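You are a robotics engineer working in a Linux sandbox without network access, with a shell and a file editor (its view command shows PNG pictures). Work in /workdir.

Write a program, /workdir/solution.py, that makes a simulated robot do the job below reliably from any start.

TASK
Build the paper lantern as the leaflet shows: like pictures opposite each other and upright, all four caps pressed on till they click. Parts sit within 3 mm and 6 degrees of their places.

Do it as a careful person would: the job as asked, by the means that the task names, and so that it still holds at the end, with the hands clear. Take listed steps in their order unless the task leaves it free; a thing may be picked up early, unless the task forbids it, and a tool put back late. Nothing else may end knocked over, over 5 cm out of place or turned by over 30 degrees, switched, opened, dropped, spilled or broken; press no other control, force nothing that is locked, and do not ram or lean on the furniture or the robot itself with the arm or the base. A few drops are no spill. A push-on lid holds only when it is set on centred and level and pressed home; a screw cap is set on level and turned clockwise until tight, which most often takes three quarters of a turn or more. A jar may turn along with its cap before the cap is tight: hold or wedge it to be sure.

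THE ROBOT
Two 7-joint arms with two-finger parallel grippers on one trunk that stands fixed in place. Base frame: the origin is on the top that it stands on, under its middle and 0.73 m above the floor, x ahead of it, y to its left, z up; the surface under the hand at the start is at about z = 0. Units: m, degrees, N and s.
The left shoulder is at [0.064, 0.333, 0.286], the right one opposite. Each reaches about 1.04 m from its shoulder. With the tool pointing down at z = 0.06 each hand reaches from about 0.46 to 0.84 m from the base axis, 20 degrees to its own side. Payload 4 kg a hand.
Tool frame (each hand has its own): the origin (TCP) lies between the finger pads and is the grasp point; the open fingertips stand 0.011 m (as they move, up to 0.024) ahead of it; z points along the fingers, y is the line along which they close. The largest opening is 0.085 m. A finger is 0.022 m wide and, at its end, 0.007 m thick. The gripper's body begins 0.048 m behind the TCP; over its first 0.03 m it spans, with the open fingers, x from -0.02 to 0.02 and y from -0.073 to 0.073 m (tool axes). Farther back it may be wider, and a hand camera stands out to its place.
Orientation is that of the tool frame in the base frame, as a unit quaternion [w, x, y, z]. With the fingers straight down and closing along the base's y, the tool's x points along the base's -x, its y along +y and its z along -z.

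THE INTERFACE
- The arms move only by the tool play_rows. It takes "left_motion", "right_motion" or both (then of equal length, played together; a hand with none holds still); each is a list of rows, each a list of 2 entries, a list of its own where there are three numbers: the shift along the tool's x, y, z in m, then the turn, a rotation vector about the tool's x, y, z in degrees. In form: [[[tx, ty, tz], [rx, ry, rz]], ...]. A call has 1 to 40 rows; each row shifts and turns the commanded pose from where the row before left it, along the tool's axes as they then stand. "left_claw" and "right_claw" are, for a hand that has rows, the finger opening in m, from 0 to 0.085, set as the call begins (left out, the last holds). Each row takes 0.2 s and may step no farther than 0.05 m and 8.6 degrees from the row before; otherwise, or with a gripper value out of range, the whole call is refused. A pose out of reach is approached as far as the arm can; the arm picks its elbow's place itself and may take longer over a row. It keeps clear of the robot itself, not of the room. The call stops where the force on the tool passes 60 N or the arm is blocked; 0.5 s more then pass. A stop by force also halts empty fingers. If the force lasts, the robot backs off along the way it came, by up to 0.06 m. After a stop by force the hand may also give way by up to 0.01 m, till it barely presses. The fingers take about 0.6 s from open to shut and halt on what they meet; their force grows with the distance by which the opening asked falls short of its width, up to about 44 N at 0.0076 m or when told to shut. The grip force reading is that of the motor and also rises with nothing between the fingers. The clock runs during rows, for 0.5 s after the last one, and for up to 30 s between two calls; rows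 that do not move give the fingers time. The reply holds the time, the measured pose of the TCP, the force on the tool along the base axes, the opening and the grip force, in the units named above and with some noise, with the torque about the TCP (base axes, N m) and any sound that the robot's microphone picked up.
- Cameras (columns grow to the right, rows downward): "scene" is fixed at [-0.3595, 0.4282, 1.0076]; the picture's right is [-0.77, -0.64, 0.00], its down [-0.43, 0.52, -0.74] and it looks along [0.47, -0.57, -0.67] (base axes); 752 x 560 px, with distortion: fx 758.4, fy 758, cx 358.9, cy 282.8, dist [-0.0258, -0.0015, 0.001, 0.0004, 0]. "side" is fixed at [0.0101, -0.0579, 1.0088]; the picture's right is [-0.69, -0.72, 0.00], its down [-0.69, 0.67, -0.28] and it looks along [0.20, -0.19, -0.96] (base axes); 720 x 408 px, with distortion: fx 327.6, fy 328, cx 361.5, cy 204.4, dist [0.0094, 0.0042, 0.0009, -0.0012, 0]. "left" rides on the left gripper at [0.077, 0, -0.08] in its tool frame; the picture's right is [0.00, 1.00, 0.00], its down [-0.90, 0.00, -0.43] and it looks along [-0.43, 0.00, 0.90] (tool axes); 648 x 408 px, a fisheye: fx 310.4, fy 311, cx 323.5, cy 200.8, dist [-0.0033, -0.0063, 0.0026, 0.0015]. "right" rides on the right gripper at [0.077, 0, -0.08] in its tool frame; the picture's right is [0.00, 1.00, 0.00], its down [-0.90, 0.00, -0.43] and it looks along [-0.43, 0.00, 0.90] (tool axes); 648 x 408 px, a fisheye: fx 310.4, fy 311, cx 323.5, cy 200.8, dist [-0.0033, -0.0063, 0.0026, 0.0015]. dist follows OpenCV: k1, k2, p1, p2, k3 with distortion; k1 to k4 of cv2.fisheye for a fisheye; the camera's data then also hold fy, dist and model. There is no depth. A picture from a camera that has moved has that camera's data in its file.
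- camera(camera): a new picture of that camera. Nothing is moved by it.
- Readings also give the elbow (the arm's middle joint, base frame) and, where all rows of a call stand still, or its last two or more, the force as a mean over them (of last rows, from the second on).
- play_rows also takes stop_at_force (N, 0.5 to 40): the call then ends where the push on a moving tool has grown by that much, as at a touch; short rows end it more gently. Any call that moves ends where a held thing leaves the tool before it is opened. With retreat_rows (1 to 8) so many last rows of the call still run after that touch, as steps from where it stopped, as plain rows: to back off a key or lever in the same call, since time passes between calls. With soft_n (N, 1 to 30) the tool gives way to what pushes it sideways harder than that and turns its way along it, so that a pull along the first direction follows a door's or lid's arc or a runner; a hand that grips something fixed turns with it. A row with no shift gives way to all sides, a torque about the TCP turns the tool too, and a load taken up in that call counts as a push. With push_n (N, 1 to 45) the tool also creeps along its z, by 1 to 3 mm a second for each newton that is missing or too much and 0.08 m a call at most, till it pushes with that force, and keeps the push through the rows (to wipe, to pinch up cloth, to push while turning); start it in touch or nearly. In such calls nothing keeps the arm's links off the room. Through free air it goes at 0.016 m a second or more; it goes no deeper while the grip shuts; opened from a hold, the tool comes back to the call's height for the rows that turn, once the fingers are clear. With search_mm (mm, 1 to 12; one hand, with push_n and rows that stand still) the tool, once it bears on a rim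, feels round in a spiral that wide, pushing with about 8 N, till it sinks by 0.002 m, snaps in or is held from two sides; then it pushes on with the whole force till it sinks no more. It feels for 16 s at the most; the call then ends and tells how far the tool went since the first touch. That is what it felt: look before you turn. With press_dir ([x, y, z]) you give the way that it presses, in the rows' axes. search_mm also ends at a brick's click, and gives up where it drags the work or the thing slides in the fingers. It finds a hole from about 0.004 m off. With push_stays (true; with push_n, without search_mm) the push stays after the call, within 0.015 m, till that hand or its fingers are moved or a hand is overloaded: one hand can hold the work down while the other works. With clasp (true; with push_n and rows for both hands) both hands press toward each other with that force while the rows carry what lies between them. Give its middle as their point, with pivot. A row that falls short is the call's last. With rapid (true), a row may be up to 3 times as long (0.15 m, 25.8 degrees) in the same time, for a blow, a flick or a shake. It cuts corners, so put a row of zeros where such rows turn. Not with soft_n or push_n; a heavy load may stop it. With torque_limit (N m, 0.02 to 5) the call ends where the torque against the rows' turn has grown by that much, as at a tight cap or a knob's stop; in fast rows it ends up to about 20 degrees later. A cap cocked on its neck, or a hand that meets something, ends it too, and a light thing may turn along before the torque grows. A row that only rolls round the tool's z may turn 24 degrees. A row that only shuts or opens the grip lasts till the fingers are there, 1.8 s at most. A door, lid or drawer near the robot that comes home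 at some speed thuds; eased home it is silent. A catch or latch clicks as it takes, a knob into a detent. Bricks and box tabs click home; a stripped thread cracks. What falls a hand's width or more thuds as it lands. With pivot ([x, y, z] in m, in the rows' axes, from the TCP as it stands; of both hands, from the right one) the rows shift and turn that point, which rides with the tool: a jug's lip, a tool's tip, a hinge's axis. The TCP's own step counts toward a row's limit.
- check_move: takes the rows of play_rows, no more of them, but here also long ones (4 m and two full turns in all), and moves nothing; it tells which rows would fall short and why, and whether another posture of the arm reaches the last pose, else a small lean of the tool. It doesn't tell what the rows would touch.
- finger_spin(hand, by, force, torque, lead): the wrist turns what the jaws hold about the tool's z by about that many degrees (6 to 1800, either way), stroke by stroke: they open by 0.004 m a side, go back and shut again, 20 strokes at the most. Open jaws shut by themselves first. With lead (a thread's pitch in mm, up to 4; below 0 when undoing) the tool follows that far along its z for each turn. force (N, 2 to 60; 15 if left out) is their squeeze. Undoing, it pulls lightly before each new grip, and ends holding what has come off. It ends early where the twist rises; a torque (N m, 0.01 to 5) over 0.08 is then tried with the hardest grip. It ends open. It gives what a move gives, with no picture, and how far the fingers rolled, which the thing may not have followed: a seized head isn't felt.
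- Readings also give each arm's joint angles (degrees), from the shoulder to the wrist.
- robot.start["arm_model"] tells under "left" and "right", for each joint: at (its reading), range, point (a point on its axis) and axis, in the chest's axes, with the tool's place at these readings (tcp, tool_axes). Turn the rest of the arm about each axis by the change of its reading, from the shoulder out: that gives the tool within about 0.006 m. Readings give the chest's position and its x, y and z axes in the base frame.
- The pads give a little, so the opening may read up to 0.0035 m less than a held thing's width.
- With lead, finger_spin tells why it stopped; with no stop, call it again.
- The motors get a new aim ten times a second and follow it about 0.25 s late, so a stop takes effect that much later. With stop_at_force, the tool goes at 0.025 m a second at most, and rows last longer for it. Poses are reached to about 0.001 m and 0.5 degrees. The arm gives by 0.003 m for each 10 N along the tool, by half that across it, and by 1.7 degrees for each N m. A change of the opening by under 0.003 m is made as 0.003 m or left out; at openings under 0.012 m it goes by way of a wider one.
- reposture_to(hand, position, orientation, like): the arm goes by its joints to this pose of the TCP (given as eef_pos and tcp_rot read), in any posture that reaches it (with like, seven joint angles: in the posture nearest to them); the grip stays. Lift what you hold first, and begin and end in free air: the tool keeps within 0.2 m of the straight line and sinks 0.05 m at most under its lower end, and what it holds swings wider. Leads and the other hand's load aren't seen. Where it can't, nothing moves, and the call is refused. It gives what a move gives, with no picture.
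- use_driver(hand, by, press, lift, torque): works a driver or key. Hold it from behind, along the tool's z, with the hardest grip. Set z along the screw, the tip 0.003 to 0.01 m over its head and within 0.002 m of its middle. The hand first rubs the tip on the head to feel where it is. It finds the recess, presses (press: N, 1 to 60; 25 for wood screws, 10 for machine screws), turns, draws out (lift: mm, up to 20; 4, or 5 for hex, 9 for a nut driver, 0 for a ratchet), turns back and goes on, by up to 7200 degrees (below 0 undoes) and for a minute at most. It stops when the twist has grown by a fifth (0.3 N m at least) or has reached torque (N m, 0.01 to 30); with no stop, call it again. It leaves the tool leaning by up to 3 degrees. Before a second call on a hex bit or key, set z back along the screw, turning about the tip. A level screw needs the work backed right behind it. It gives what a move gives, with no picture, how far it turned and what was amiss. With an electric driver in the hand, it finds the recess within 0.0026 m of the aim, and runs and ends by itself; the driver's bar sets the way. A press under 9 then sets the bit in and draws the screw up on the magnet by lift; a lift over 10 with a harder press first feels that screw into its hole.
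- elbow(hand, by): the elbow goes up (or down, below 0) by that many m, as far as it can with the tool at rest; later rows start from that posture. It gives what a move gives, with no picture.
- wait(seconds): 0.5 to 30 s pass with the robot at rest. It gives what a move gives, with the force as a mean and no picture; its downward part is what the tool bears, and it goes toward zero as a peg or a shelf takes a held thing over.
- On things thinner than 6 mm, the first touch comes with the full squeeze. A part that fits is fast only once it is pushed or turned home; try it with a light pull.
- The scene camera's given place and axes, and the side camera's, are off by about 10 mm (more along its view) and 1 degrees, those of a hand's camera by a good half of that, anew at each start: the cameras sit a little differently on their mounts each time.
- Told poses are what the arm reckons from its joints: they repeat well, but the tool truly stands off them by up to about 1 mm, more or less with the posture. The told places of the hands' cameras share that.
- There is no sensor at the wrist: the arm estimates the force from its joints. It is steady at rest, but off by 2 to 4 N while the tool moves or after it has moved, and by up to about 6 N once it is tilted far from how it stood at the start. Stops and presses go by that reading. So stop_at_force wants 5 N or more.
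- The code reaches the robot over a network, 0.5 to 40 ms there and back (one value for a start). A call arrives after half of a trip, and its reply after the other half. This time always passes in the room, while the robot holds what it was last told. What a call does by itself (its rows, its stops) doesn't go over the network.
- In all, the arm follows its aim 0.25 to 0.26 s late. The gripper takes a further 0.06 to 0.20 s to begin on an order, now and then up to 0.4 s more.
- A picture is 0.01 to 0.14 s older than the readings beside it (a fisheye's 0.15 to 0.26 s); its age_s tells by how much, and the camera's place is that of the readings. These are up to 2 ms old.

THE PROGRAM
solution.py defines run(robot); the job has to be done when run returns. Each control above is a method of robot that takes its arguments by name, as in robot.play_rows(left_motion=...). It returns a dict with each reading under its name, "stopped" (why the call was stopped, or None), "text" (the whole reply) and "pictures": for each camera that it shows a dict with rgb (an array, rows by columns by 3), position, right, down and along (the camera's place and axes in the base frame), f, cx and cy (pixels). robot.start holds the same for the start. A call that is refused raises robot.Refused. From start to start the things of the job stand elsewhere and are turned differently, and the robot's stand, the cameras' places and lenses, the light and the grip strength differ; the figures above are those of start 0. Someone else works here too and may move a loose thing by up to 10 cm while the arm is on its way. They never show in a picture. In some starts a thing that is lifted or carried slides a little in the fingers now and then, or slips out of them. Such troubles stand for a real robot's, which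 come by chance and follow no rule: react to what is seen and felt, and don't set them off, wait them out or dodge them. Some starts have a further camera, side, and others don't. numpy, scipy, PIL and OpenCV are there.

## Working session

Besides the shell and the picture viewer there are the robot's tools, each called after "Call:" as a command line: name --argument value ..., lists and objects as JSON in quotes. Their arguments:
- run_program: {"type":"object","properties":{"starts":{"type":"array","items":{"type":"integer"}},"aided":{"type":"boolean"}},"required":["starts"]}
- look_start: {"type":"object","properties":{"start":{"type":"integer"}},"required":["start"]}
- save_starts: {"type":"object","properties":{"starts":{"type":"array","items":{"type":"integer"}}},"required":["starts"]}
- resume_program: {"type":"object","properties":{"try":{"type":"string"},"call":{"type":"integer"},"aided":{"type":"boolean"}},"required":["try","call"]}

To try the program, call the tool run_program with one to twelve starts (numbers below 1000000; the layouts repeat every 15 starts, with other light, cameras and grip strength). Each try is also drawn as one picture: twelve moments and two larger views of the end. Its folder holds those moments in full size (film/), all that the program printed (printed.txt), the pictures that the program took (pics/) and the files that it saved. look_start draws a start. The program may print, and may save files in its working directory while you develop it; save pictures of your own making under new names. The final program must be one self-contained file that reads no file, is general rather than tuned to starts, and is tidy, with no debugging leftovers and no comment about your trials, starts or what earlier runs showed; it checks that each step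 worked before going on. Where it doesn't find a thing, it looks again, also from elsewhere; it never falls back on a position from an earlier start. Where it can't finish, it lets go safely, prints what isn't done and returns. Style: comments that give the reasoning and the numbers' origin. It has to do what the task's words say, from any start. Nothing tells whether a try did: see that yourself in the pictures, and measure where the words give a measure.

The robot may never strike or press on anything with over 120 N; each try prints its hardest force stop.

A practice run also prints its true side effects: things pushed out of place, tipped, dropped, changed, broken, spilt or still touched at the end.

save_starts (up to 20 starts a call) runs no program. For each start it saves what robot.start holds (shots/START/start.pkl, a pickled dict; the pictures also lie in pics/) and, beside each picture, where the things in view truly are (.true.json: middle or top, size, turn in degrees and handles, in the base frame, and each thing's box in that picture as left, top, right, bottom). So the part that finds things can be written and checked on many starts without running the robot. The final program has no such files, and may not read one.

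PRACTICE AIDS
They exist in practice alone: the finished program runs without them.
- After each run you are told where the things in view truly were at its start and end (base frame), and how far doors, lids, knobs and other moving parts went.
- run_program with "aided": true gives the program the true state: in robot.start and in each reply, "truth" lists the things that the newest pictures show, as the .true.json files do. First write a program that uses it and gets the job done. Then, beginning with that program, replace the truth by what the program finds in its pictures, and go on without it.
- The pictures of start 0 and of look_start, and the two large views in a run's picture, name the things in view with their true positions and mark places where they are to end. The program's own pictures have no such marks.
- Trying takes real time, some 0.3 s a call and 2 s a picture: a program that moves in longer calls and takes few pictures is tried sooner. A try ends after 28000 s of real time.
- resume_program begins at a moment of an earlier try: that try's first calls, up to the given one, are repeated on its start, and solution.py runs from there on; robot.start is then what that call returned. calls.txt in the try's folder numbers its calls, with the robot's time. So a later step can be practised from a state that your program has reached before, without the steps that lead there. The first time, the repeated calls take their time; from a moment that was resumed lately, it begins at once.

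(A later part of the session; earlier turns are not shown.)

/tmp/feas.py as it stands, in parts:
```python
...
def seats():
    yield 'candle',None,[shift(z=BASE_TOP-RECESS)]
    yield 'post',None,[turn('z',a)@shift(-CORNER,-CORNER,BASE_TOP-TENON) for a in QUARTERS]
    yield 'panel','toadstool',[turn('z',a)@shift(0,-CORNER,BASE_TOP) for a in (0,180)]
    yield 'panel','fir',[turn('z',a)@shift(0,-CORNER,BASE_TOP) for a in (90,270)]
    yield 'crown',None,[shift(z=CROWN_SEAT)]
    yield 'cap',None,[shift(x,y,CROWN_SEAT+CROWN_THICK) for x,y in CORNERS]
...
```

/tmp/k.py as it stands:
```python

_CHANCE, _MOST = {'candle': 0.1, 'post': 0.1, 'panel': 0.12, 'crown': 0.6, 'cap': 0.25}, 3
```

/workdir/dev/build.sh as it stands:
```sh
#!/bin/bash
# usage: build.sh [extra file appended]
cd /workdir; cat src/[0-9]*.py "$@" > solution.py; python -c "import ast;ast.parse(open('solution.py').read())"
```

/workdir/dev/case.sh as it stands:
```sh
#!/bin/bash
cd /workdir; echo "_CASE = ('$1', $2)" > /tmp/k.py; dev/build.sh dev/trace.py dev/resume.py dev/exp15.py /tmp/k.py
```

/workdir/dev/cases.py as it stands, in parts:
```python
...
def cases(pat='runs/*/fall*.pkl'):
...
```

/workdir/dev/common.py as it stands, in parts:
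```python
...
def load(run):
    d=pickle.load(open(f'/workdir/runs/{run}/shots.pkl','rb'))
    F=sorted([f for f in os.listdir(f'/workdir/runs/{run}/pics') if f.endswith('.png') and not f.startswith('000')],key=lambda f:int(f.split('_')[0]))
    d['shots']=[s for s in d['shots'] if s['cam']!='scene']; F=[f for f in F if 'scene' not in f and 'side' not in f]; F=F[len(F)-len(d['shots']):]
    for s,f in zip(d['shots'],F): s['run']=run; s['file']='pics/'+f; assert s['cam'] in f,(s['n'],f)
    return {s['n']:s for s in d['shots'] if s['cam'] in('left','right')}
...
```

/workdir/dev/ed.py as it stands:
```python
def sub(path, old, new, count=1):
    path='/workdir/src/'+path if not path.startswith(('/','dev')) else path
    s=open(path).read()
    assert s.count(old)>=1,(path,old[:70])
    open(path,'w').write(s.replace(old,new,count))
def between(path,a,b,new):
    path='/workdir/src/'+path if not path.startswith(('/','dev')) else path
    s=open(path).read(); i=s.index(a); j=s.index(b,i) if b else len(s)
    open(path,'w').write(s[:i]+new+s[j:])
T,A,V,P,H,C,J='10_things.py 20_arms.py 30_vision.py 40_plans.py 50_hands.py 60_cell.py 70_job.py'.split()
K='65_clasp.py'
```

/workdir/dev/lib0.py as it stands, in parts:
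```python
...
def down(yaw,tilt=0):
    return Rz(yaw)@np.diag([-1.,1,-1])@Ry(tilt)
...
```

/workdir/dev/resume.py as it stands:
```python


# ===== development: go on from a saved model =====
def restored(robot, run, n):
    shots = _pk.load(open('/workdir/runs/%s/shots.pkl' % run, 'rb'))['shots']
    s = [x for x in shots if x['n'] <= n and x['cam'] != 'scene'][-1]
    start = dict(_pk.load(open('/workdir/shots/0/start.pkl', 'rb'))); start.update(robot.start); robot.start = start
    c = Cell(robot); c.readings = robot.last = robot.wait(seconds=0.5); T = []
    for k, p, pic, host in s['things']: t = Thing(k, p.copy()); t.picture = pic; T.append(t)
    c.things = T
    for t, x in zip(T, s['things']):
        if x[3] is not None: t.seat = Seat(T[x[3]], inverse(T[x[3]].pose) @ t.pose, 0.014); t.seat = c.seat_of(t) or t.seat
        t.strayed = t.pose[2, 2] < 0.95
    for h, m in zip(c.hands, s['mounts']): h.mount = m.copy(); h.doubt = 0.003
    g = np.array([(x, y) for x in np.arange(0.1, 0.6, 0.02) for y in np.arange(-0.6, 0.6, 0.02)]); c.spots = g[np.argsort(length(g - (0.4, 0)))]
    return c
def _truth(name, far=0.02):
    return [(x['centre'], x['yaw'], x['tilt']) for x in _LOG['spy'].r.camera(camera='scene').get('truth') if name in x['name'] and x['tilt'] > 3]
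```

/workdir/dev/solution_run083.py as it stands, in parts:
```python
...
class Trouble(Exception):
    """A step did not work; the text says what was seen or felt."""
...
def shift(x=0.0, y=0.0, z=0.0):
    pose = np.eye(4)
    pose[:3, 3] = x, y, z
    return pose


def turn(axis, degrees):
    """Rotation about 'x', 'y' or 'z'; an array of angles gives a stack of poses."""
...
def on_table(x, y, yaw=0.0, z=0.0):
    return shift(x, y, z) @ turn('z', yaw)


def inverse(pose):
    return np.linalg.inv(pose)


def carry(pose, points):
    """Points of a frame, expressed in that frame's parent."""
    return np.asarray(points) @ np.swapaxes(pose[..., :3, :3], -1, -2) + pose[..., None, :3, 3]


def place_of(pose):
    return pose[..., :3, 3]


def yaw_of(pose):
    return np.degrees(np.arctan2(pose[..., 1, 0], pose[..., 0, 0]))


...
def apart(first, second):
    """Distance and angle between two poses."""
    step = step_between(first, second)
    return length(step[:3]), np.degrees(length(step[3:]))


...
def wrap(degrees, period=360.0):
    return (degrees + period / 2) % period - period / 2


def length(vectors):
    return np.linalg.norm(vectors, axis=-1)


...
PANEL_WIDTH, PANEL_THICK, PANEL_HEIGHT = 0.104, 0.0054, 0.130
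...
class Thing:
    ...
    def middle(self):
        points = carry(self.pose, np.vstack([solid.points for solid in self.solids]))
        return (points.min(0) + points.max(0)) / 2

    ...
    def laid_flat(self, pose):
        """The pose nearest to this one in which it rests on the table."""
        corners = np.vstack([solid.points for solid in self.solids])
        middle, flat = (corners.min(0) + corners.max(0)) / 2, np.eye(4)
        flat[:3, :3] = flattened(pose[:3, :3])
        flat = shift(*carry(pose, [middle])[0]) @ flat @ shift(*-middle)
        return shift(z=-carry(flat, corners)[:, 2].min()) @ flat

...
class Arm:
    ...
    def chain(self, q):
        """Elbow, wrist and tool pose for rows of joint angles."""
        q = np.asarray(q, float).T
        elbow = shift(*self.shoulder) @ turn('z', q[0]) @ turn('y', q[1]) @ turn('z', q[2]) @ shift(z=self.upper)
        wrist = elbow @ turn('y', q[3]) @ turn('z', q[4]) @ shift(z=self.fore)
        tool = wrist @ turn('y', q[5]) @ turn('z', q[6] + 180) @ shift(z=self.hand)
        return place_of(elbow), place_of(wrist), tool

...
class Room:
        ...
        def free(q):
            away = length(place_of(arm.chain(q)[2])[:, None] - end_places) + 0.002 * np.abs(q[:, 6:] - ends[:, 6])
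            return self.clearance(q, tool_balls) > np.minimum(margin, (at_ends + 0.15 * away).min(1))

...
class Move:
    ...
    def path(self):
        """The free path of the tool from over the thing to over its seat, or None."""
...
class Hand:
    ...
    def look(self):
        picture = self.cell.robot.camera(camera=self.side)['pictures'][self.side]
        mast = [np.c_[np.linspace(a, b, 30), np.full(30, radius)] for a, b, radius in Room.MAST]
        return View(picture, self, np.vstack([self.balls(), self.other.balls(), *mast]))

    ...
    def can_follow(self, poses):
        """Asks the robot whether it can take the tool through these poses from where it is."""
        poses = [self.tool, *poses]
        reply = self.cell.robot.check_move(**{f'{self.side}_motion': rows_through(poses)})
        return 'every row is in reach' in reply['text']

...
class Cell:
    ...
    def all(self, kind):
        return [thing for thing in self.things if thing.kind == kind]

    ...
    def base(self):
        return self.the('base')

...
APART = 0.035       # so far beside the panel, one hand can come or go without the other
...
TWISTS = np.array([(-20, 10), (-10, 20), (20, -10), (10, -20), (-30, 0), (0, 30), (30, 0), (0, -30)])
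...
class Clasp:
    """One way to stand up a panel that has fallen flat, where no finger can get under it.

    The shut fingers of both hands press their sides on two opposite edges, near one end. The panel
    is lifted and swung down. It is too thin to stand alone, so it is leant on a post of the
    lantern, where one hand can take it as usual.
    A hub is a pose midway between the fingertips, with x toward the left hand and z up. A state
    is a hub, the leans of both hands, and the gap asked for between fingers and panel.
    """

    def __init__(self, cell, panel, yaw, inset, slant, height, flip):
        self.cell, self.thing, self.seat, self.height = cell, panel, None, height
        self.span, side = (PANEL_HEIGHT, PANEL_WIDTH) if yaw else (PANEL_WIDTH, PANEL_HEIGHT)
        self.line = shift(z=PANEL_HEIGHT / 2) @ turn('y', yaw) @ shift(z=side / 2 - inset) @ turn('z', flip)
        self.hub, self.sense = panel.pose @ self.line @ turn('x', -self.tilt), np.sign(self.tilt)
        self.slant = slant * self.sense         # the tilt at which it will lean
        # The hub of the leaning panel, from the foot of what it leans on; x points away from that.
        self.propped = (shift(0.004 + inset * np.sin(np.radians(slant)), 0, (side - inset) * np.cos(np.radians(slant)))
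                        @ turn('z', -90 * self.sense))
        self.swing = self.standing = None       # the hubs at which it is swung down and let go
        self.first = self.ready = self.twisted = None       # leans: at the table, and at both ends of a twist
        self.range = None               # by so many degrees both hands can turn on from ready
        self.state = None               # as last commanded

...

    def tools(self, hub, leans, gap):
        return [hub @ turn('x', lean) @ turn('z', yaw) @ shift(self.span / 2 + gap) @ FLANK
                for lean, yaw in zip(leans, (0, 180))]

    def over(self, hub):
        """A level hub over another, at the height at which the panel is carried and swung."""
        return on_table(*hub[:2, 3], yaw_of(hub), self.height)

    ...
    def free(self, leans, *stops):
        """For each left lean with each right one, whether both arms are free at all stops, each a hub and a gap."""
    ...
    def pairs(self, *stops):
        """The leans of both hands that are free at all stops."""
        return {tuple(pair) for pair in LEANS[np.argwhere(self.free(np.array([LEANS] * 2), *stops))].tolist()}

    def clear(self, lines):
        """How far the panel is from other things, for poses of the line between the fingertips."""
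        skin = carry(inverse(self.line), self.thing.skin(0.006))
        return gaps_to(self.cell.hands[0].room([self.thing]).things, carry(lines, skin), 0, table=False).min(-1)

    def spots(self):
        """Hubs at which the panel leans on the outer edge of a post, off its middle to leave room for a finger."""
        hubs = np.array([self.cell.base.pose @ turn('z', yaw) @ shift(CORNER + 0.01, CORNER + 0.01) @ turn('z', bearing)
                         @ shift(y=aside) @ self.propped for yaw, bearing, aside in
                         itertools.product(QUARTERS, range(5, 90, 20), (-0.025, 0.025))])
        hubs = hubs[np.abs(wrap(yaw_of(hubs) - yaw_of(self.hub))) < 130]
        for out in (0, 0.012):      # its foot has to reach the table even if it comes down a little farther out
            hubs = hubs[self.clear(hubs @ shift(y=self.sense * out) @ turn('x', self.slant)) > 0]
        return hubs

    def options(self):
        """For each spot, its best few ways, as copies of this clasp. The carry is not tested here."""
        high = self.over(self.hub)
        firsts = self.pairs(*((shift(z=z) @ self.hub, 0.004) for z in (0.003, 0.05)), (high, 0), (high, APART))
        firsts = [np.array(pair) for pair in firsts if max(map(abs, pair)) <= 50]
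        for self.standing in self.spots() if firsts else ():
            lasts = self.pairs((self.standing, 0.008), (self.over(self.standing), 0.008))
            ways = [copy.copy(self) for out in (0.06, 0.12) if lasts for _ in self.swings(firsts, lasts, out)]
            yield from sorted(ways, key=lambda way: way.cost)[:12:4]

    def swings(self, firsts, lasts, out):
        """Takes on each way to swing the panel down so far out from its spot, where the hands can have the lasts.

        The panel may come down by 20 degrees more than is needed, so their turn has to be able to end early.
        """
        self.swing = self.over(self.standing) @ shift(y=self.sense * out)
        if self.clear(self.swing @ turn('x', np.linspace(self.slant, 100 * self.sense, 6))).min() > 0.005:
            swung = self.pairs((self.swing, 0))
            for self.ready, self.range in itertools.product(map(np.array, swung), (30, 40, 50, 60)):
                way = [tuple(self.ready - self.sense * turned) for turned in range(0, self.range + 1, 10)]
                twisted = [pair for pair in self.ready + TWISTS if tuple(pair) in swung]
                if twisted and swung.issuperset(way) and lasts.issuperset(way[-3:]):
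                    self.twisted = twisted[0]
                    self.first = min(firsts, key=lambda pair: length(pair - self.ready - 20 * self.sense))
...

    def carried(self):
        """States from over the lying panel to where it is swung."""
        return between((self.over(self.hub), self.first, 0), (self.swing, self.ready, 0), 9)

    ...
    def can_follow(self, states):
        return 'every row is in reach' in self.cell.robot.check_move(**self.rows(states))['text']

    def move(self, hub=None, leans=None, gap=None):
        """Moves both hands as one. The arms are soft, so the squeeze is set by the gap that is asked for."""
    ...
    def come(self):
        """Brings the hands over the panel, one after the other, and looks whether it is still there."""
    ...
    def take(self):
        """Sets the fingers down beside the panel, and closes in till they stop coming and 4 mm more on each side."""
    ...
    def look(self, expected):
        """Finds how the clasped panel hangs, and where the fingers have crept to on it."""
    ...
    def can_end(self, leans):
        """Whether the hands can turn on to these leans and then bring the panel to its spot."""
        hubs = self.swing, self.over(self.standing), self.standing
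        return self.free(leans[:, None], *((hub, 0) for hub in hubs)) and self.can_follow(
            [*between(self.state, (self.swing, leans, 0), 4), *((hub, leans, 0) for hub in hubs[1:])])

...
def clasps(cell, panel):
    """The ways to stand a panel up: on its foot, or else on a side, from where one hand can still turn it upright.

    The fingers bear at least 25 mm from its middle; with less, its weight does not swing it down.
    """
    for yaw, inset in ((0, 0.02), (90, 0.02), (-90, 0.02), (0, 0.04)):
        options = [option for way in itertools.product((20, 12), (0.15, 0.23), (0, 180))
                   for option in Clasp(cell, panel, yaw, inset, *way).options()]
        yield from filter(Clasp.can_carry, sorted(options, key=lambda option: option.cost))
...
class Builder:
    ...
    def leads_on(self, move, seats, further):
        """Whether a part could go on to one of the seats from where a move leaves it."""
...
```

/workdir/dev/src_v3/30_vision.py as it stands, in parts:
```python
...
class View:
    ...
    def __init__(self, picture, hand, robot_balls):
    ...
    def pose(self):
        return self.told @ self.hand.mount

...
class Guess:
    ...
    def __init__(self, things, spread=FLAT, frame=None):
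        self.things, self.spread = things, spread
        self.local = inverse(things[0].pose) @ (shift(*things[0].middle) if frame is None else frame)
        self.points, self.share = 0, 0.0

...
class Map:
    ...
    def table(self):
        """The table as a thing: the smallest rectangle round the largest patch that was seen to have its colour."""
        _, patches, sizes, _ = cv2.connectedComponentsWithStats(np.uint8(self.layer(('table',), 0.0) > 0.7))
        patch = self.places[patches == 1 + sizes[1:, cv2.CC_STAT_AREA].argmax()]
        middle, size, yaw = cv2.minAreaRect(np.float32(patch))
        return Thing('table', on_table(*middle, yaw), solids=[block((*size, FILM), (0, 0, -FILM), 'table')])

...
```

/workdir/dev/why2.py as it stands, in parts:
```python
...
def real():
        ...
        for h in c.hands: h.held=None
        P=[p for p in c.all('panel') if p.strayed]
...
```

```bash
cd /workdir && sed -n 1,309p src/10_things.py
```

```text
"""Builds the paper lantern: candle, four posts, toadstool panels, fir panels, crown, four caps.

The program keeps a model of the table: every thing is a few convex solids with a colour and a
pose. The hand cameras fill that model in, and correct it just before each grip and each fit.
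Grips and paths are chosen by trying candidates against the model, every fit is made with a
guarded move, and every part is looked at again before the next one is fetched. A part that has
been moved, has slid in the fingers or has fallen is looked for, and gripped anew as it lies.

Units are m, degrees and N. A pose is a 4 x 4 matrix in the robot's base frame.
"""
import contextlib
import copy
import heapq
import itertools

import cv2
import numpy as np
from scipy.optimize import linear_sum_assignment
from scipy.spatial import ConvexHull
from scipy.spatial.transform import Rotation


class Trouble(Exception):
    """A step did not work; the text says what was seen or felt."""


class OutOfReach(Trouble):
    """A move was not begun, as no path was found or the arm could not follow it."""


class Stuck(Exception):
    """The job cannot be finished; the text says why."""


# ------------------------------------------------------------------------------------------ poses

def shift(x=0.0, y=0.0, z=0.0):
    pose = np.eye(4)
    pose[:3, 3] = x, y, z
    return pose


def turn(axis, degrees):
    """Rotation about 'x', 'y' or 'z'; an array of angles gives a stack of poses."""
    angle = np.radians(degrees)
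    pose = np.tile(np.eye(4), np.shape(angle) + (1, 1))
    i, j = {'x': (1, 2), 'y': (2, 0), 'z': (0, 1)}[axis]
    pose[..., i, i] = pose[..., j, j] = np.cos(angle)
    pose[..., j, i] = np.sin(angle)
    pose[..., i, j] = -np.sin(angle)
    return pose


def nudge(step):
    """Pose from a shift and a rotation vector in radians."""
    pose = shift(*step[:3])
    pose[:3, :3] = Rotation.from_rotvec(step[3:6]).as_matrix()
    return pose


def step_between(start, end):
    """Shift and rotation vector (radians), in the axes of start, that lead to end."""
    pose = inverse(start) @ end
    return np.r_[pose[:3, 3], Rotation.from_matrix(pose[:3, :3]).as_rotvec()]


def on_table(x, y, yaw=0.0, z=0.0):
    return shift(x, y, z) @ turn('z', yaw)


def inverse(pose):
    return np.linalg.inv(pose)


def carry(pose, points):
    """Points of a frame, expressed in that frame's parent."""
    return np.asarray(points) @ np.swapaxes(pose[..., :3, :3], -1, -2) + pose[..., None, :3, 3]


def place_of(pose):
    return pose[..., :3, 3]


def yaw_of(pose):
    return np.degrees(np.arctan2(pose[..., 1, 0], pose[..., 0, 0]))


def lean_of(tool):
    """Degrees between the fingers and straight down."""
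    return np.degrees(np.arccos(np.clip(-tool[..., 2, 2], -1, 1)))


def apart(first, second):
    """Distance and angle between two poses."""
    step = step_between(first, second)
    return length(step[:3]), np.degrees(length(step[3:]))


def near(first, second, distance, angle):
    return np.less(apart(first, second), (distance, angle)).all()


def wrap(degrees, period=360.0):
    return (degrees + period / 2) % period - period / 2


def length(vectors):
    return np.linalg.norm(vectors, axis=-1)


def unit(vectors):
    return vectors / (length(vectors)[..., None] + 1e-12)


def flattened(turned):
    """A rotation matrix, turned the least so that one of its axes stands upright."""
    axis = turned[:, np.abs(turned[2]).argmax()]
    axis = axis * np.sign(axis[2])
    return Rotation.from_rotvec(unit(np.cross(axis, (0, 0, 1))) * np.arccos(min(1, axis[2]))).as_matrix() @ turned


DOWN = np.diag([-1.0, 1.0, -1.0, 1.0])      # fingers down, closing along y
QUARTERS = (0, 90, 180, 270)


# ----------------------------------------------------------------------------------------- things

class Solid:
    """A convex piece of a thing: corners and faces for the cameras, a bounding box for paths."""

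    def __init__(self, points, colour, frame=np.eye(4), round_=False, mark=False):
        low, high = points.min(0), points.max(0)
        self.frame, self.half = frame @ shift(*(low + high) / 2), (high - low) / 2
        self.points = carry(frame, points)
        self.faces = np.unique(ConvexHull(self.points).equations.round(7), axis=0)
        self.colour, self.round = colour, round_
        self.mark = mark        # a mark is the mouth of a hole: seen, but in nobody's way

    def holds(self, points):
        return (points @ self.faces[:, :3].T + self.faces[:, 3] < 0).all(-1)


def block(size, at, colour, frame=np.eye(4), mark=False):
    """A box that stands on the point at."""
    corners = np.array(list(itertools.product((-0.5, 0.5), (-0.5, 0.5), (0, 1)))) * size
    return Solid(corners, colour, frame @ shift(*at), mark=mark)


def lathe(profile, at, colour, mark=False):
    """A round solid from (radius, height) pairs."""
    angles = np.radians(np.arange(0, 360, 15))
    rings = [np.c_[r * np.cos(angles), r * np.sin(angles), np.full(len(angles), z)] for r, z in profile]
    return Solid(np.vstack(rings), colour, shift(*at), round_=True, mark=mark)


# The kit's sizes were measured in close pictures and by touch. A thing's origin is the middle of
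# its foot, z is up as it stands in the lantern.
CORNER = 0.058          # sockets, posts, panels and crown holes lie this far from the middle
BASE_TOP = 0.026
TENON = 0.014           # a post's square foot, which sinks into the socket
SHOULDER = 0.145        # of a post, over its foot; the pin stands on it
PIN = 0.024
PANEL_WIDTH, PANEL_THICK, PANEL_HEIGHT = 0.104, 0.0054, 0.130
PANEL_BAR = 0.009       # width of the frame round a panel's paper
CROWN_THICK = 0.012
CAP_HEIGHT = 0.022
RECESS = 0.010          # the candle sinks this far into the base
CROWN_SEAT = BASE_TOP - TENON + SHOULDER
CORNERS = [(x * CORNER, y * CORNER) for x, y in ((-1, -1), (1, -1), (1, 1), (-1, 1))]
FILM = 0.0002           # thickness given to a mark

SHAPES = {
    'base': [block((0.156, 0.156, BASE_TOP), (0, 0, 0), 'brown')]
    + [block((0.0124, 0.0124, FILM), (x, y, BASE_TOP), 'hole', mark=True) for x, y in CORNERS],
    'candle': [lathe([(0.020, 0), (0.020, 0.050)], (0, 0, 0), 'white'),
               lathe([(0.003, 0), (0.005, 0.008), (0.001, 0.022)], (0, 0, 0.050), 'flame')],
    'post': [block((0.020, 0.020, SHOULDER - TENON), (0, 0, TENON), 'wood'),
             block((0.012, 0.012, TENON), (0, 0, 0), 'wood'),
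             lathe([(0.004, 0), (0.004, 0.019), (0.002, PIN)], (0, 0, SHOULDER), 'wood')],
    'panel': [block((PANEL_WIDTH, PANEL_THICK, PANEL_HEIGHT), (0, 0, 0), 'wood')],
    'crown': [block((0.152, 0.030, CROWN_THICK), (0, 0.061, 0), 'brown', turn('z', a)) for a in QUARTERS]
    + [lathe([(0.00475, 0), (0.00475, FILM)], (x, y, CROWN_THICK), 'hole', mark=True) for x, y in CORNERS],
    'cap': [lathe([(0.011, 0), (0.011, 0.013), (0.0095, 0.0175), (0.006, 0.0207), (0.001, CAP_HEIGHT)],
                  (0, 0, 0), 'brown'),
            lathe([(0.004, 0), (0.004, FILM)], (0, 0, -FILM / 4), 'hole', mark=True)],
    'post rack': [block((0.200, 0.052, 0.024), (0, 0, 0), 'orange')],
    'panel rack': [block((0.132, 0.180, 0.028), (0, 0, 0), 'orange')],
    'paper box': [block((0.215, 0.155, 0.025), (0, 0, 0), 'white')],
    'leaflet': [block((0.420, 0.004, 0.300), (0, 0, 0), 'white', shift(0, -0.0945, 0.004) @ turn('x', -30)),
                block((0.420, 0.193, 0.004), (0, 0, 0), 'white')]
    + [block((0.004, 0.100, 0.170), (x, 0.040, 0), 'white') for x in (-0.13, 0.13)],
}

# A panel's picture as convex patches of (x, z) corners: a toadstool's cap, a fir's four tiers.
PICTURES = {
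    'toadstool': [[(0.0323 * np.cos(angle), 0.061 + 0.038 * np.sin(angle)) for angle in np.linspace(0, np.pi, 19)]],
    'fir': [[(-half, z), (half, z), (0, z + 0.0265)]
            for half, z in ((0.030, 0.032), (0.024, 0.048), (0.0185, 0.064), (0.013, 0.080))],
}


def face_of(picture):
    """A panel's solids in detail: its picture, which shows on both faces, its paper and its frame."""
    across, up = PANEL_WIDTH - PANEL_BAR, PANEL_HEIGHT - PANEL_BAR
    return ([Solid(np.array([(x, y, z) for x, z in patch for y in (-FILM, FILM)]), picture)
             for patch in PICTURES[picture]]
            + [block((across - PANEL_BAR, FILM, up - PANEL_BAR), (0, 0, PANEL_BAR), 'white')]
            + [block((PANEL_BAR, PANEL_THICK, PANEL_HEIGHT), (x, 0, 0), 'wood') for x in (-across / 2, across / 2)]
            + [block((PANEL_WIDTH, PANEL_THICK, PANEL_BAR), (0, 0, z), 'wood') for z in (0, up)])


# For each host and kind of part: where the parts stand in it, and how far they slide down into it.
# A post's grooves face its own +x and +y, and so its two neighbours in the lantern.
SEATS = {
    'post rack': {'post': ([shift(x, 0, 0.010) for x in (-0.075, -0.025, 0.025, 0.075)], TENON)},
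    'panel rack': {'panel': ([shift(0, y, 0.006) for y in (-0.0675, -0.0225, 0.0225, 0.0675)], 0.022)},
    'base': {
        'candle': ([shift(z=BASE_TOP - RECESS)], RECESS),
        'post': ([turn('z', a) @ shift(-CORNER, -CORNER, BASE_TOP - TENON) for a in QUARTERS], TENON),
        'panel': ([turn('z', a) @ shift(0, -CORNER, BASE_TOP) for a in QUARTERS], CROWN_SEAT - BASE_TOP),
        'crown': ([shift(z=CROWN_SEAT)], PIN),
        'cap': ([shift(x, y, CROWN_SEAT + CROWN_THICK) for x, y in CORNERS], PIN - CROWN_THICK),
    },
}
PERIODS = {'leaflet': 360, 'panel rack': 180, 'post rack': 180, 'base': 90, 'crown': 90, 'paper box': 180}


class Seat:
    """A place for a part: in the lantern, in a rack or, with no host, on the table."""

    def __init__(self, host, local, entry):
        self.host, self.local = host, local
        self.entry = entry      # how far the part slides down into it

    @property
    def pose(self):
        return self.local if self.host is None else self.host.pose @ self.local


class Thing:
    def __init__(self, kind, pose, seat=None, solids=None):
        self.kind, self.pose, self.seat, self.solids = kind, pose, seat, solids or SHAPES[kind]
        self.radius = max(length(solid.points).max() for solid in self.solids)
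        self.picture = None     # of a panel: 'toadstool' or 'fir'
        self.built_in = False   # seen to sit right in the lantern
        self.strayed = False    # has fallen or been moved, and may lie anyhow
        self.seats = {part: [Seat(self, place, entry) for place in places]
                      for part, (places, entry) in SEATS.get(kind, {}).items()}

    @property
    def host(self):
        return self.seat and self.seat.host

    @property
    def place(self):
        return place_of(self.pose)

    @property
    def middle(self):
        points = carry(self.pose, np.vstack([solid.points for solid in self.solids]))
        return (points.min(0) + points.max(0)) / 2

    @property
    def lowest(self):
        return min(carry(self.pose, solid.points)[:, 2].min() for solid in self.solids)

    def laid_flat(self, pose):
        """The pose nearest to this one in which it rests on the table."""
        corners = np.vstack([solid.points for solid in self.solids])
        middle, flat = (corners.min(0) + corners.max(0)) / 2, np.eye(4)
        flat[:3, :3] = flattened(pose[:3, :3])
        flat = shift(*carry(pose, [middle])[0]) @ flat @ shift(*-middle)
        return shift(z=-carry(flat, corners)[:, 2].min()) @ flat

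    @property
    def tone(self):
        """Things of one tone cannot be told from each other by colour."""
        return 'pale' if self.solids[0].colour in ('wood', 'white') else self.solids[0].colour

    @property
    def shades(self):
        """The colours that its pixels may have."""
        own = {solid.colour for solid in self.solids} | {'hole'}
        return tuple(sorted(own | {'white', 'toadstool', 'fir'} if self.kind == 'panel' else own))

    def core(self, count=80):
        """Points spread through its body, in its own frame."""
        corners = np.vstack([solid.points for solid in self.solids])
        points = np.random.default_rng(0).uniform(corners.min(0), corners.max(0), (4 * count, 3))
        return points[np.any([solid.holds(points) for solid in self.solids], 0)][:count]

    def skin(self, spacing=0.016):
        """Points on the edges of its solids' boxes, in its own frame, to test a path with."""
        points = []
        for solid in self.solids:
            if not solid.mark:
                axes = [np.linspace(-h, h, int(np.ceil(2 * h / spacing)) + 1) for h in solid.half]
                grid = np.array(list(itertools.product(*axes)))
                points.append(carry(solid.frame, grid[np.isclose(np.abs(grid), solid.half).sum(1) >= 2]))
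        return np.vstack(points)


def move_group(group, pose):
    """Moves things together, so that the first comes to a pose."""
    move = pose @ inverse(group[0].pose)
    for thing in group:
        thing.pose = move @ thing.pose
```

```bash
cd /workdir && rm -rf dev/src_v4 && cp -r src dev/src_v4 && python - <<'EOF'
import sys; sys.path.insert(0,'dev')
from ed import *
sub(K,'''    is lifted and swung down. It is too thin to stand alone, so it is leant on a post of the
    lantern, where one hand can take it as usual.
''','''    is lifted, swung down and stood on the table, where one hand can take it as usual.
''')
between(K,'    def __init__(self, cell, panel, yaw','    @property\n    def tilt','''    def __init__(self, cell, panel, yaw, inset, height, flip):
        self.cell, self.thing, self.seat, self.height = cell, panel, None, height
        self.span, side = (PANEL_HEIGHT, PANEL_WIDTH) if yaw else (PANEL_WIDTH, PANEL_HEIGHT)
        self.hang = side - inset        # from the line between the fingertips to the edge that it will stand on
        self.line = shift(z=PANEL_HEIGHT / 2) @ turn('y', yaw) @ shift(z=side / 2 - inset) @ turn('z', flip)
        self.hub, self.sense = panel.pose @ self.line @ turn('x', -self.tilt), np.sign(self.tilt)
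        self.standing = None            # the hub at which it is let go; it is swung down over that
        self.first = self.ready = self.twisted = None       # leans: at the table, and at both ends of a twist
        self.range = None               # by so many degrees both hands can turn on from ready
        self.state = None               # as last commanded

''')
between(K,'    @property\n    def landing','    def tools','''    @property
    def swing(self):
        return self.over(self.standing)

    @property
    def landing(self):
        return self.standing @ inverse(self.line)

    @property
    def cost(self):
        """Mainly the degrees by which the panel has to slip between the fingers, as it creeps toward their tips."""
        slip = abs(self.tilt) - self.range - self.sense * np.mean(self.first - self.ready)
        return (slip + 0.3 * length(self.first - self.ready) + 15 * (self.twisted == self.ready).any()
                + np.dot(apart(self.hub, self.swing), (50, 0.1)))

''')
between(K,'    def spots(self)','    def carried','''    def spots(self):
        """Hubs at which the panel can be swung down and stood on bare table, the nearest first."""
        ways = sorted(itertools.product(self.cell.spots[::3] - self.hub[:2, 3], (0, -30, 30, -60, 60)),
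                      key=lambda way: length(way[0]) + 0.001 * abs(way[1]))
        hubs = np.array([on_table(*self.hub[:2, 3] + by, yaw_of(self.hub) + yaw, self.hang) for by, yaw in ways[:400]])
        arcs = shift(z=self.height - self.hang) @ hubs[:, None] @ turn('x', self.sense * np.linspace(0, 100, 6))
        return hubs[(self.clear(hubs) > 0.015) & (self.clear(arcs).min(1) > 0.005)]

    def options(self):
        """For the nearest spots that serve, their best few ways, as copies of this clasp. The carry is not tested."""
        high = self.over(self.hub)
        firsts = self.pairs(*((shift(z=z) @ self.hub, 0.004) for z in (0.003, 0.05)), (high, 0), (high, APART))
        firsts = [np.array(pair) for pair in firsts if max(map(abs, pair)) <= 50]
        for self.standing in self.spots()[:120:3] if firsts else ():
            lasts = self.pairs((self.standing, 0.008), (self.swing, 0.008))
            ways = [copy.copy(self) for _ in self.swings(firsts, lasts)] if lasts else []
            yield from sorted(ways, key=lambda way: way.cost)[:12:4]

    def swings(self, firsts, lasts):
        """Takes on each way to swing the panel down that ends in leans among the lasts.

        The panel may come down by 20 degrees more than is needed, so their turn has to be able to end early.
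        """
        swung = self.pairs((self.swing, 0))
        for self.ready, self.range in itertools.product(map(np.array, swung), (30, 40, 50, 60)):
            way = [tuple(self.ready - self.sense * turned) for turned in range(0, self.range + 1, 10)]
            twisted = [pair for pair in self.ready + TWISTS if tuple(pair) in swung]
            if twisted and swung.issuperset(way) and lasts.issuperset(way[-3:]):
                self.twisted = twisted[0]
                self.first = min(firsts, key=lambda pair: length(pair - self.ready - 20 * self.sense))
                yield

''')
sub(K,'itertools.product((20, 12), (0.15, 0.23), (0, 180))','itertools.product((0.15, 0.23), (0, 180))')
EOF
grep -n "def bare_spots" -A14 src/30_vision.py
cat > dev/plan_clasps.py <<'EOF'
import sys; sys.path.insert(0,'dev')
from why2 import *
def with_spots(c):
    g=np.array([(x,y) for x in np.arange(-0.2,1,0.02) for y in np.arange(-0.6,0.6,0.02)])
    ins=(c.table.solids[0].half[:2]-np.abs(carry(inverse(c.table.pose),np.c_[g,0*g[:,0]])[:,:2])).min(1)>0.07
    g=g[ins]; c.spots=g[np.argsort(length(g-(0.4,0)))]
if __name__=='__main__':
  part=int(sys.argv[1]) if len(sys.argv)>1 else None
  for i,(name,c,p) in enumerate(itertools.chain(real(),cases())):
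    if part is not None and i%2!=part or sys.argv[2:] and name not in sys.argv[2:]: continue
    with_spots(c)
    t0=time.time(); b=Builder(c); seats=[s for s in c.base.seats['panel'] if all(length(t.place-place_of(s.pose))>0.01 for t in c.things)][:2]
    s='t%.0f z%.0f'%(np.degrees(np.arccos(min(1,abs(p.pose[2,1])))),p.middle[2]*1e3); out=[]
    for k in clasps(c,p):
        l=1 if b.leads_on(k,seats,1) else 2 if b.leads_on(k,seats,2) else 0
        out.append((k.span,k.first.tolist(),k.ready.tolist(),k.twisted.tolist(),int(k.sense*k.range),round(wrap(yaw_of(k.standing)-yaw_of(k.hub))),round(length((k.standing-k.hub)[:2,3])*1e3),k.height,round(k.cost),l))
        if l or time.time()-t0>90: break
    print(name,s,len(out),out[-1:],'%.1fs'%(time.time()-t0),flush=True)
EOF
dev/build.sh; export OPENBLAS_NUM_THREADS=1; (timeout 560 python dev/plan_clasps.py 0 > /tmp/w0.txt 2>&1 & timeout 560 python dev/plan_clasps.py 1 > /tmp/w1.txt 2>&1; wait); cat /tmp/w0.txt /tmp/w1.txt
```

```text
358:    def bare_spots(self):
359-        """Places with only table within 0.07 m, those nearest to the middle of the map first."""
360-        size = 2 * round(0.07 / self.cell) + 1
361-        spots = self.places[cv2.blur(self.layer('table', 0.0), (size, size)) > 0.7]
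362-        return spots[np.argsort(length(spots - self.places.mean((0, 1))))]
363-
364-    def candidates(self, group, count):
365-        """Best poses for a group of things that is modelled at the origin, with their scores.
366-
367-        A cut through a solid has the solid's colour from every side, so cuts at a few heights
368-        make the pattern; a band of table round it tells a thing from a part of a larger one.
369-        """
370-        pieces = [(thing, solid) for thing, solid in pieces_of(group) if solid.colour != 'flame' and not solid.mark]
371-        corners = [carry(thing.pose, solid.points) for thing, solid in pieces]
372-        size = int(length(np.vstack(corners)[:, :2]).max() / self.cell) + 8
024_start3 t1 z3 1 [(0.104, [-20, 0], [-30, -10], [-50, 0], -30, 0, 231, 0.15, 88, 1)] 2.1s
032_start2000 t19 z20 0 [] 0.1s
082_start3009 t0 z3 0 [] 0.2s
082_start3011 t0 z3 0 [] 4.1s
082_start3015 t0 z3 1 [(0.104, [-40, 10], [-20, 0], [-40, 10], -40, -30, 59, 0.15, 63, 1)] 14.4s
start30011 t10 z19 1 [(0.104, [20, -50], [20, -30], [0, -20], -30, 0, 120, 0.23, 62, 1)] 10.7s
start30013 t6 z9 0 [] 0.1s
start30021 t1 z4 1 [(0.104, [50, -20], [50, -20], [70, -30], 50, 30, 50, 0.15, 50, 1)] 12.9s
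start30030 t0 z3 1 [(0.104, [-20, 20], [-20, 30], [-40, 40], 30, -30, 38, 0.15, 79, 1)] 5.6s
start30040 t14 z19 0 [] 0.1s
start30060 t1 z4 0 [] 0.3s
start30070 t90 z52 0 [] 0.2s
start30072 t0 z3 1 [(0.104, [20, -10], [30, -10], [50, -20], 30, 30, 115, 0.15, 80, 1)] 5.0s
start30074 t1 z9 0 [] 4.2s
026_start61 t12 z17 1 [(0.104, [0, -20], [0, -20], [20, -30], 30, 0, 13, 0.15, 80, 1)] 8.6s
032_start2001 t0 z3 1 [(0.104, [40, 10], [70, -10], [50, 0], 40, 0, 62, 0.15, 74, 1)] 4.8s
082_start3010 t2 z31 0 [] 0.2s
082_start3012 t39 z42 1 [(0.104, [0, -20], [10, -10], [20, -30], 30, 30, 178, 0.15, 48, 1)] 9.1s
start30010 t10 z41 1 [(0.104, [40, 0], [30, 0], [50, -10], 40, 30, 119, 0.23, 52, 1)] 5.1s
start30012 t1 z32 1 [(0.104, [0, 20], [0, 20], [-10, 40], -50, 0, 166, 0.23, 53, 1)] 7.5s
start30020 t71 z73 0 [] 0.2s
start30022 t2 z31 0 [] 0.1s
start30031 t3 z7 15 [(0.13, [20, -30], [-30, -70], [-30, -40], -30, -60, 41, 0.15, 150, 2)] 11.1s
start30041 t0 z3 1 [(0.104, [30, -10], [30, -20], [10, -10], 40, 0, 66, 0.15, 56, 1)] 13.3s
start30061 t11 z19 2 [(0.13, [10, 50], [-10, 60], [-30, 70], 40, -30, 125, 0.23, 74, 2)] 8.9s
start30071 t0 z3 1 [(0.104, [10, -10], [40, 10], [60, 0], 30, 30, 86, 0.23, 111, 1)] 3.7s
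start30073 t0 z27 1 [(0.104, [10, 30], [20, 40], [10, 60], -30, 0, 33, 0.15, 61, 1)] 4.5s
```

```bash
cd /workdir && python - <<'EOF'
import sys; sys.path.insert(0,'dev')
from ed import *
between(K,'    def can_end(self','def clasps(cell','''    def can_end(self, leans):
        """Whether the hands can turn on to these leans and then bring the panel down."""
        return self.free(leans[:, None], (self.swing, 0), (self.standing, 0)) and self.can_follow(
            [*between(self.state, (self.swing, leans, 0), 4), (self.standing, leans, 0)])

    def swing_down(self):
        """Friction keeps the clasped panel from swinging down, and the wrists can turn it part of the way only.

        But while the hands twist against each other their frictions cancel, and under a squeeze of
        7 N it sinks by about 20 degrees a stroke. Tells whether it came to hang down.
        """
        self.look(self.tilt + np.mean(self.ready - self.first))
        for _ in range(8):
            last = self.ready - self.tilt
            if abs(self.tilt) < self.range + 20 and self.can_end(last):
                self.move(leans=last)
                self.look(0)
                break
            while self.squeeze > 6.5 and self.state[2] < -0.002:
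                self.move(gap=self.state[2] + 0.0005)
            self.move(leans=self.twisted)
            self.move(leans=self.ready)
            self.look(self.tilt - 20 * self.sense)
        return abs(self.tilt) < 8

    def set_down(self):
        """It topples from a tilt of 2.4 degrees on (thickness over height), so it is trued to a third of that."""
        self.move(shift(z=0.008 - self.thing.lowest) @ self.state[0])
        for _ in range(4):
            self.look(0)
            if abs(self.tilt) < 0.8:
                break
            self.move(leans=self.state[1] - self.tilt)
        self.move(shift(z=-self.thing.lowest) @ self.state[0])
        self.thing.pose = self.thing.laid_flat(self.thing.pose)
        self.cell.doubted = self.thing.middle

    def stand_up(self):
        self.cell.doubted = self.thing.middle
        self.come()
        try:
            self.take()
            self.move(self.over(self.hub))
            self.move(self.swing, self.ready)
            if not self.swing_down():
                self.cell.hands[0].barred.append(self.tools(self.swing, self.ready, 0)[0])
                self.move(leans=self.ready)
                self.move(self.over(self.hub), self.first)
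                self.move(shift(z=0.012) @ self.hub)
                raise Trouble('the panel would not swing down and was laid back')
            self.set_down()
        finally:
            self.move(gap=0.008)
            self.move(self.over(self.state[0]))


''')
EOF
cat dev/exp15.py; grep -n "NOTE" runs/082_start30{09,10,11,12,13,15}/printed.txt; grep -n "MOVE\|Going\|Cannot\|REFUSED" runs/082_start3015/printed.txt | tail -5
```

```text
# ===== development: go on from a fallen panel =====
import glob as _gl
PATIENCE = 4
import time as _tm
_T0 = _tm.time()
def _panel_truth(p):
    T = [x for x in _LOG['spy'].r.camera(camera='scene').get('truth') or [] if ' panel' in x['name']]
    return [(x['centre'], x['yaw'], x['tilt']) for x in T if length(p.middle - x['centre']) < 0.08]
def _moved(r, s, *a, **k):
    who = _sys._getframe(2).f_code.co_name
    if who != 'take': print('   [%d] go %s gap %.1f leans %s z %.3f F %.1f slack %.1f' % (_LOG['spy'].n, who, s.state[2] * 1e3, s.state[1], s.state[0][2, 3], s.squeeze, s.slack * 1e3), _panel_truth(s.thing) if who == 'stand_up' and s.state[2] > 0.006 else '')
_wrap(Clasp, 'move', _moved)
_wrap(Clasp, 'look', lambda r, s, *a: print('   tilt %.1f line %s' % (s.tilt, np.round(place_of(s.line) * 1e3, 1))))
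_stand = Clasp.stand_up
def _standing(s):
    print('CLASP', s.span, s.slant, s.height, round(s.cost), s.first, s.ready, s.twisted, s.range, place_of(s.standing), 'tilt', s.tilt)
    try: _stand(s)
    finally: print('   truth', _vs(s.thing))
Clasp.stand_up = _standing
def _run(robot):
    run, n = _CASE; print('CASE', run, n)
    cell = restored(robot, run, n)
    _, _, pose, half = _pk.load(open('/workdir/dev/lay/lay%d.pkl' % (int(run.split('start')[1]) % 15), 'rb'))
    cell.table = Thing('table', pose, solids=[block((*(2 * half[:2]), FILM), (0, 0, -FILM), 'table')]); cell.border = [border_of(cell.table, cell.the('leaflet'))]
    if run == '034_start0': cell.the('leaflet').pose = cell.the('leaflet').pose @ turn('z', 180); cell.border = [border_of(cell.table, cell.the('leaflet'))]
    for t in cell.things:
        if t.host is cell.base: cell.take_seat(t); t.built_in = t.kind != 'cap'
    fallen = [t for t in cell.all('panel') if t.host is None and t.picture != 'gone']
    for t in fallen: t.strayed = True; cell.lose(t)
    b = Builder(cell); undone = b.undone
    def some():
        if _tm.time() - _T0 > 900: raise Stuck('TIME')
        if all(t.host is cell.base and t.seat in cell.base.seats['panel'] for t in fallen) and _sys._getframe(1).f_code.co_name == 'build': raise Stuck('DONE')
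        L = [(s[0], [p for p in s[1] if p in fallen], s[2]) for s in undone() if any(p in fallen for p in s[1])]
        return L
    b.undone = some
    try: print(b.build())
    except Stuck as e: print('STUCK', e)
runs/082_start3009/printed.txt:52:NOTE dropping post at [ 0.568 -0.009  0.236] call 193
runs/082_start3009/printed.txt:53:NOTE lies [([0.612, -0.146, 0.026], 104)]
runs/082_start3009/printed.txt:153:NOTE dropping panel at [ 0.481 -0.241  0.219] call 426
runs/082_start3009/printed.txt:155:NOTE lies [([0.55, -0.222, 0.003], 90)]
runs/082_start3009/printed.txt:194:NOTE dropping panel at [ 0.295 -0.152  0.234] call 493
runs/082_start3009/printed.txt:196:NOTE lies [([0.311, -0.067, 0.003], 90)]
runs/082_start3010/printed.txt:118:NOTE dropping panel at [0.255 0.103 0.26 ] call 624
runs/082_start3010/printed.txt:120:NOTE lies [([0.217, 0.02, 0.031], 91)]
runs/082_start3011/printed.txt:45:NOTE dropping post at [ 0.316 -0.139  0.231] call 185
runs/082_start3011/printed.txt:47:NOTE lies [([0.296, -0.211, 0.01], 90)]
runs/082_start3011/printed.txt:181:NOTE dropping panel at [ 0.543 -0.38   0.216] call 559
runs/082_start3011/printed.txt:182:NOTE lies [([0.589, -0.282, 0.003], 90)]
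runs/082_start3012/printed.txt:59:NOTE dropping post at [ 0.524 -0.344  0.218] call 238
runs/082_start3012/printed.txt:60:NOTE lies [([0.431, -0.341, 0.036], 90)]
runs/082_start3012/printed.txt:165:NOTE dropping panel at [ 0.417 -0.171  0.329] call 523
runs/082_start3012/printed.txt:167:NOTE lies [([0.446, -0.18, 0.042], 51)]
runs/082_start3013/printed.txt:118:NOTE dropping panel at [ 0.577 -0.007  0.295] call 580
runs/082_start3013/printed.txt:120:NOTE lies [([0.557, -0.184, 0.031], 90)]
runs/082_start3015/printed.txt:110:NOTE dropping panel at [0.248 0.03  0.33 ] call 505
runs/082_start3015/printed.txt:112:NOTE lies [([0.344, 0.184, 0.003], 90)]
94:MOVE [421] t=525 left panel [0.203 0.031 0.006] to base cost 3 lean 0/0 cpu 0.4
106:MOVE [484] t=595 left panel [0.247 0.03  0.006] to base cost 2 lean 0/0 cpu 0.5
113:Going on after this: the panel slipped out of the left hand
141:MOVE [541] t=662 left panel [0.293 0.028 0.006] to base cost 3 lean 0/0 cpu 1.5
151:Cannot finish: neither arm can bring the panel to its place
```

```bash
cd /workdir && python - <<'EOF'
import sys; sys.path.insert(0,'dev')
from ed import *
sub('dev/exp15.py',"s.span, s.slant, s.height","s.span, s.height")
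sub('dev/exp15.py',"    if run == '034_start0'","""    g = np.array([(x, y) for x in np.arange(-0.2, 1, 0.02) for y in np.arange(-0.6, 0.6, 0.02)])
    g = g[(half[:2] - np.abs(carry(inverse(pose), np.c_[g, 0 * g[:, 0]])[:, :2])).min(1) > 0.07]; cell.spots = g[np.argsort(length(g - (0.4, 0)))]
    if run == '034_start0'""")
EOF
tail -3 runs/082_start3015/calls.txt; python - <<'EOF'
import sys; sys.path.insert(0,'/workdir/dev')
from common import *
for r in ('082_start3015','082_start3012','082_start3009','082_start3010','082_start3011','082_start3013'):
    S=load(r); print(r,[(n,S[n]['tag']) for n in list(S)[-3:]])
import pickle
for f in sorted(glob.glob('runs/057*/fall*.pkl')): print(f,pickle.load(open(f,'rb'))['call'])
EOF
```

```text
608 749.3 s reposture_to
609 752.4 s reposture_to
610 752.4 s camera
082_start3015 [(569, 'steady_look/view_of_face'), (598, 'steady_look/check_part'), (602, 'steady_look/view_of')]
082_start3012 [(754, 'steady_look/view_of'), (761, 'steady_look/view_of'), (766, 'steady_look/view_of')]
082_start3009 [(524, 'steady_look/view_of'), (528, 'steady_look/view_of'), (533, 'steady_look/view_of')]
082_start3010 [(650, 'steady_look/view_of'), (655, 'steady_look/view_of'), (660, 'steady_look/view_of')]
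082_start3011 [(626, 'steady_look/view_of_face'), (655, 'steady_look/check_part'), (659, 'steady_look/view_of')]
082_start3013 [(1138, 'steady_look/view_of'), (1142, 'steady_look/view_of'), (1148, 'steady_look/view_of')]
runs/057_start3001/fall0.pkl 658
runs/057_start3001/fall1.pkl 658
runs/057_start3001/fall2.pkl 1651
runs/057_start3001/fall3.pkl 1651
runs/057_start3002/fall0.pkl 488
runs/057_start3002/fall1.pkl 488
runs/057_start3002/fall2.pkl 575
runs/057_start3003/fall0.pkl 504
runs/057_start3003/fall1.pkl 677
runs/057_start3004/fall0.pkl 620
runs/057_start3004/fall1.pkl 740
runs/057_start3006/fall0.pkl 470
runs/057_start3006/fall1.pkl 470
runs/057_start3007/fall0.pkl 497
runs/057_start3007/fall1.pkl 497
runs/057_start3007/fall2.pkl 848
runs/057_start3007/fall3.pkl 848
runs/057_start3007/fall4.pkl 848
```

```bash
cd /workdir && dev/case.sh 082_start3015 602
```

```text
(no output)
```

Call:
resume_program --try "082_start3015" --call 602 --aided true

```text
start 3015: the program ran to its end; ended at 1668 s after 694 calls; force stops 0; side effects: none; picture: runs/084_start3015/film.png
truly, at the start (base frame, m): lantern base middle [0.272, -0.188, 0.013], turned -66.0 degrees; battery candle middle [0.03, -0.193, 0.036], turned 2.0 degrees; grooved post middle [0.343, -0.397, 0.095], turned -106.0 degrees; grooved post middle [0.329, -0.445, 0.095], turned -16.0 degrees; grooved post middle [0.315, -0.493, 0.095], turned -106.0 degrees; grooved post middle [0.301, -0.541, 0.095], turned 164.0 degrees; toadstool panel middle [0.201, 0.03, 0.071], turned -92.0 degrees; fir panel middle [0.246, 0.029, 0.071], turned -92.0 degrees; toadstool panel middle [0.336, 0.026, 0.071], turned -92.0 degrees; fir panel middle [0.291, 0.027, 0.071], turned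 -92.0 degrees; crown frame middle [0.062, -0.575, 0.006], turned -9.0 degrees; post cap middle [0.059, -0.069, 0.011], turned -114.0 degrees; post cap middle [0.028, -0.255, 0.011], turned 112.0 degrees; post cap middle [0.17, -0.352, 0.011], turned 143.0 degrees; post cap middle [0.141, -0.434, 0.011], turned -18.0 degrees; lantern paper carton middle [0.55, -0.78, 0.018], turned -101.0 degrees
truly, at the end (base frame, m): lantern base middle [0.272, -0.188, 0.013], turned -66.0 degrees; battery candle middle [0.272, -0.188, 0.052], turned 26.0 degrees; grooved post middle [0.243, -0.264, 0.097], turned 25.0 degrees; grooved post middle [0.195, -0.159, 0.097], turned -66.0 degrees; grooved post middle [0.349, -0.216, 0.097], turned 114.0 degrees; grooved post middle [0.301, -0.111, 0.097], turned -156.0 degrees; toadstool panel middle [0.297, -0.24, 0.091], turned -155.0 degrees; fir panel middle [0.471, 0.092, 0.003], turned -82.0 degrees; toadstool panel middle [0.249, -0.134, 0.091], turned -156.0 degrees; fir panel middle [0.219, -0.211, 0.091], turned -66.0 degrees; crown frame middle [0.062, -0.575, 0.006], turned -9.0 degrees; post cap middle [0.059, -0.069, 0.011], turned -114.0 degrees; post cap middle [0.028, -0.255, 0.011], turned 112.0 degrees; post cap middle [0.17, -0.352, 0.011], turned 143.0 degrees; post cap middle [0.141, -0.434, 0.011], turned -18.0 degrees; panel rack middle [0.271, 0.025, 0.014], turned -92.0 degrees
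```

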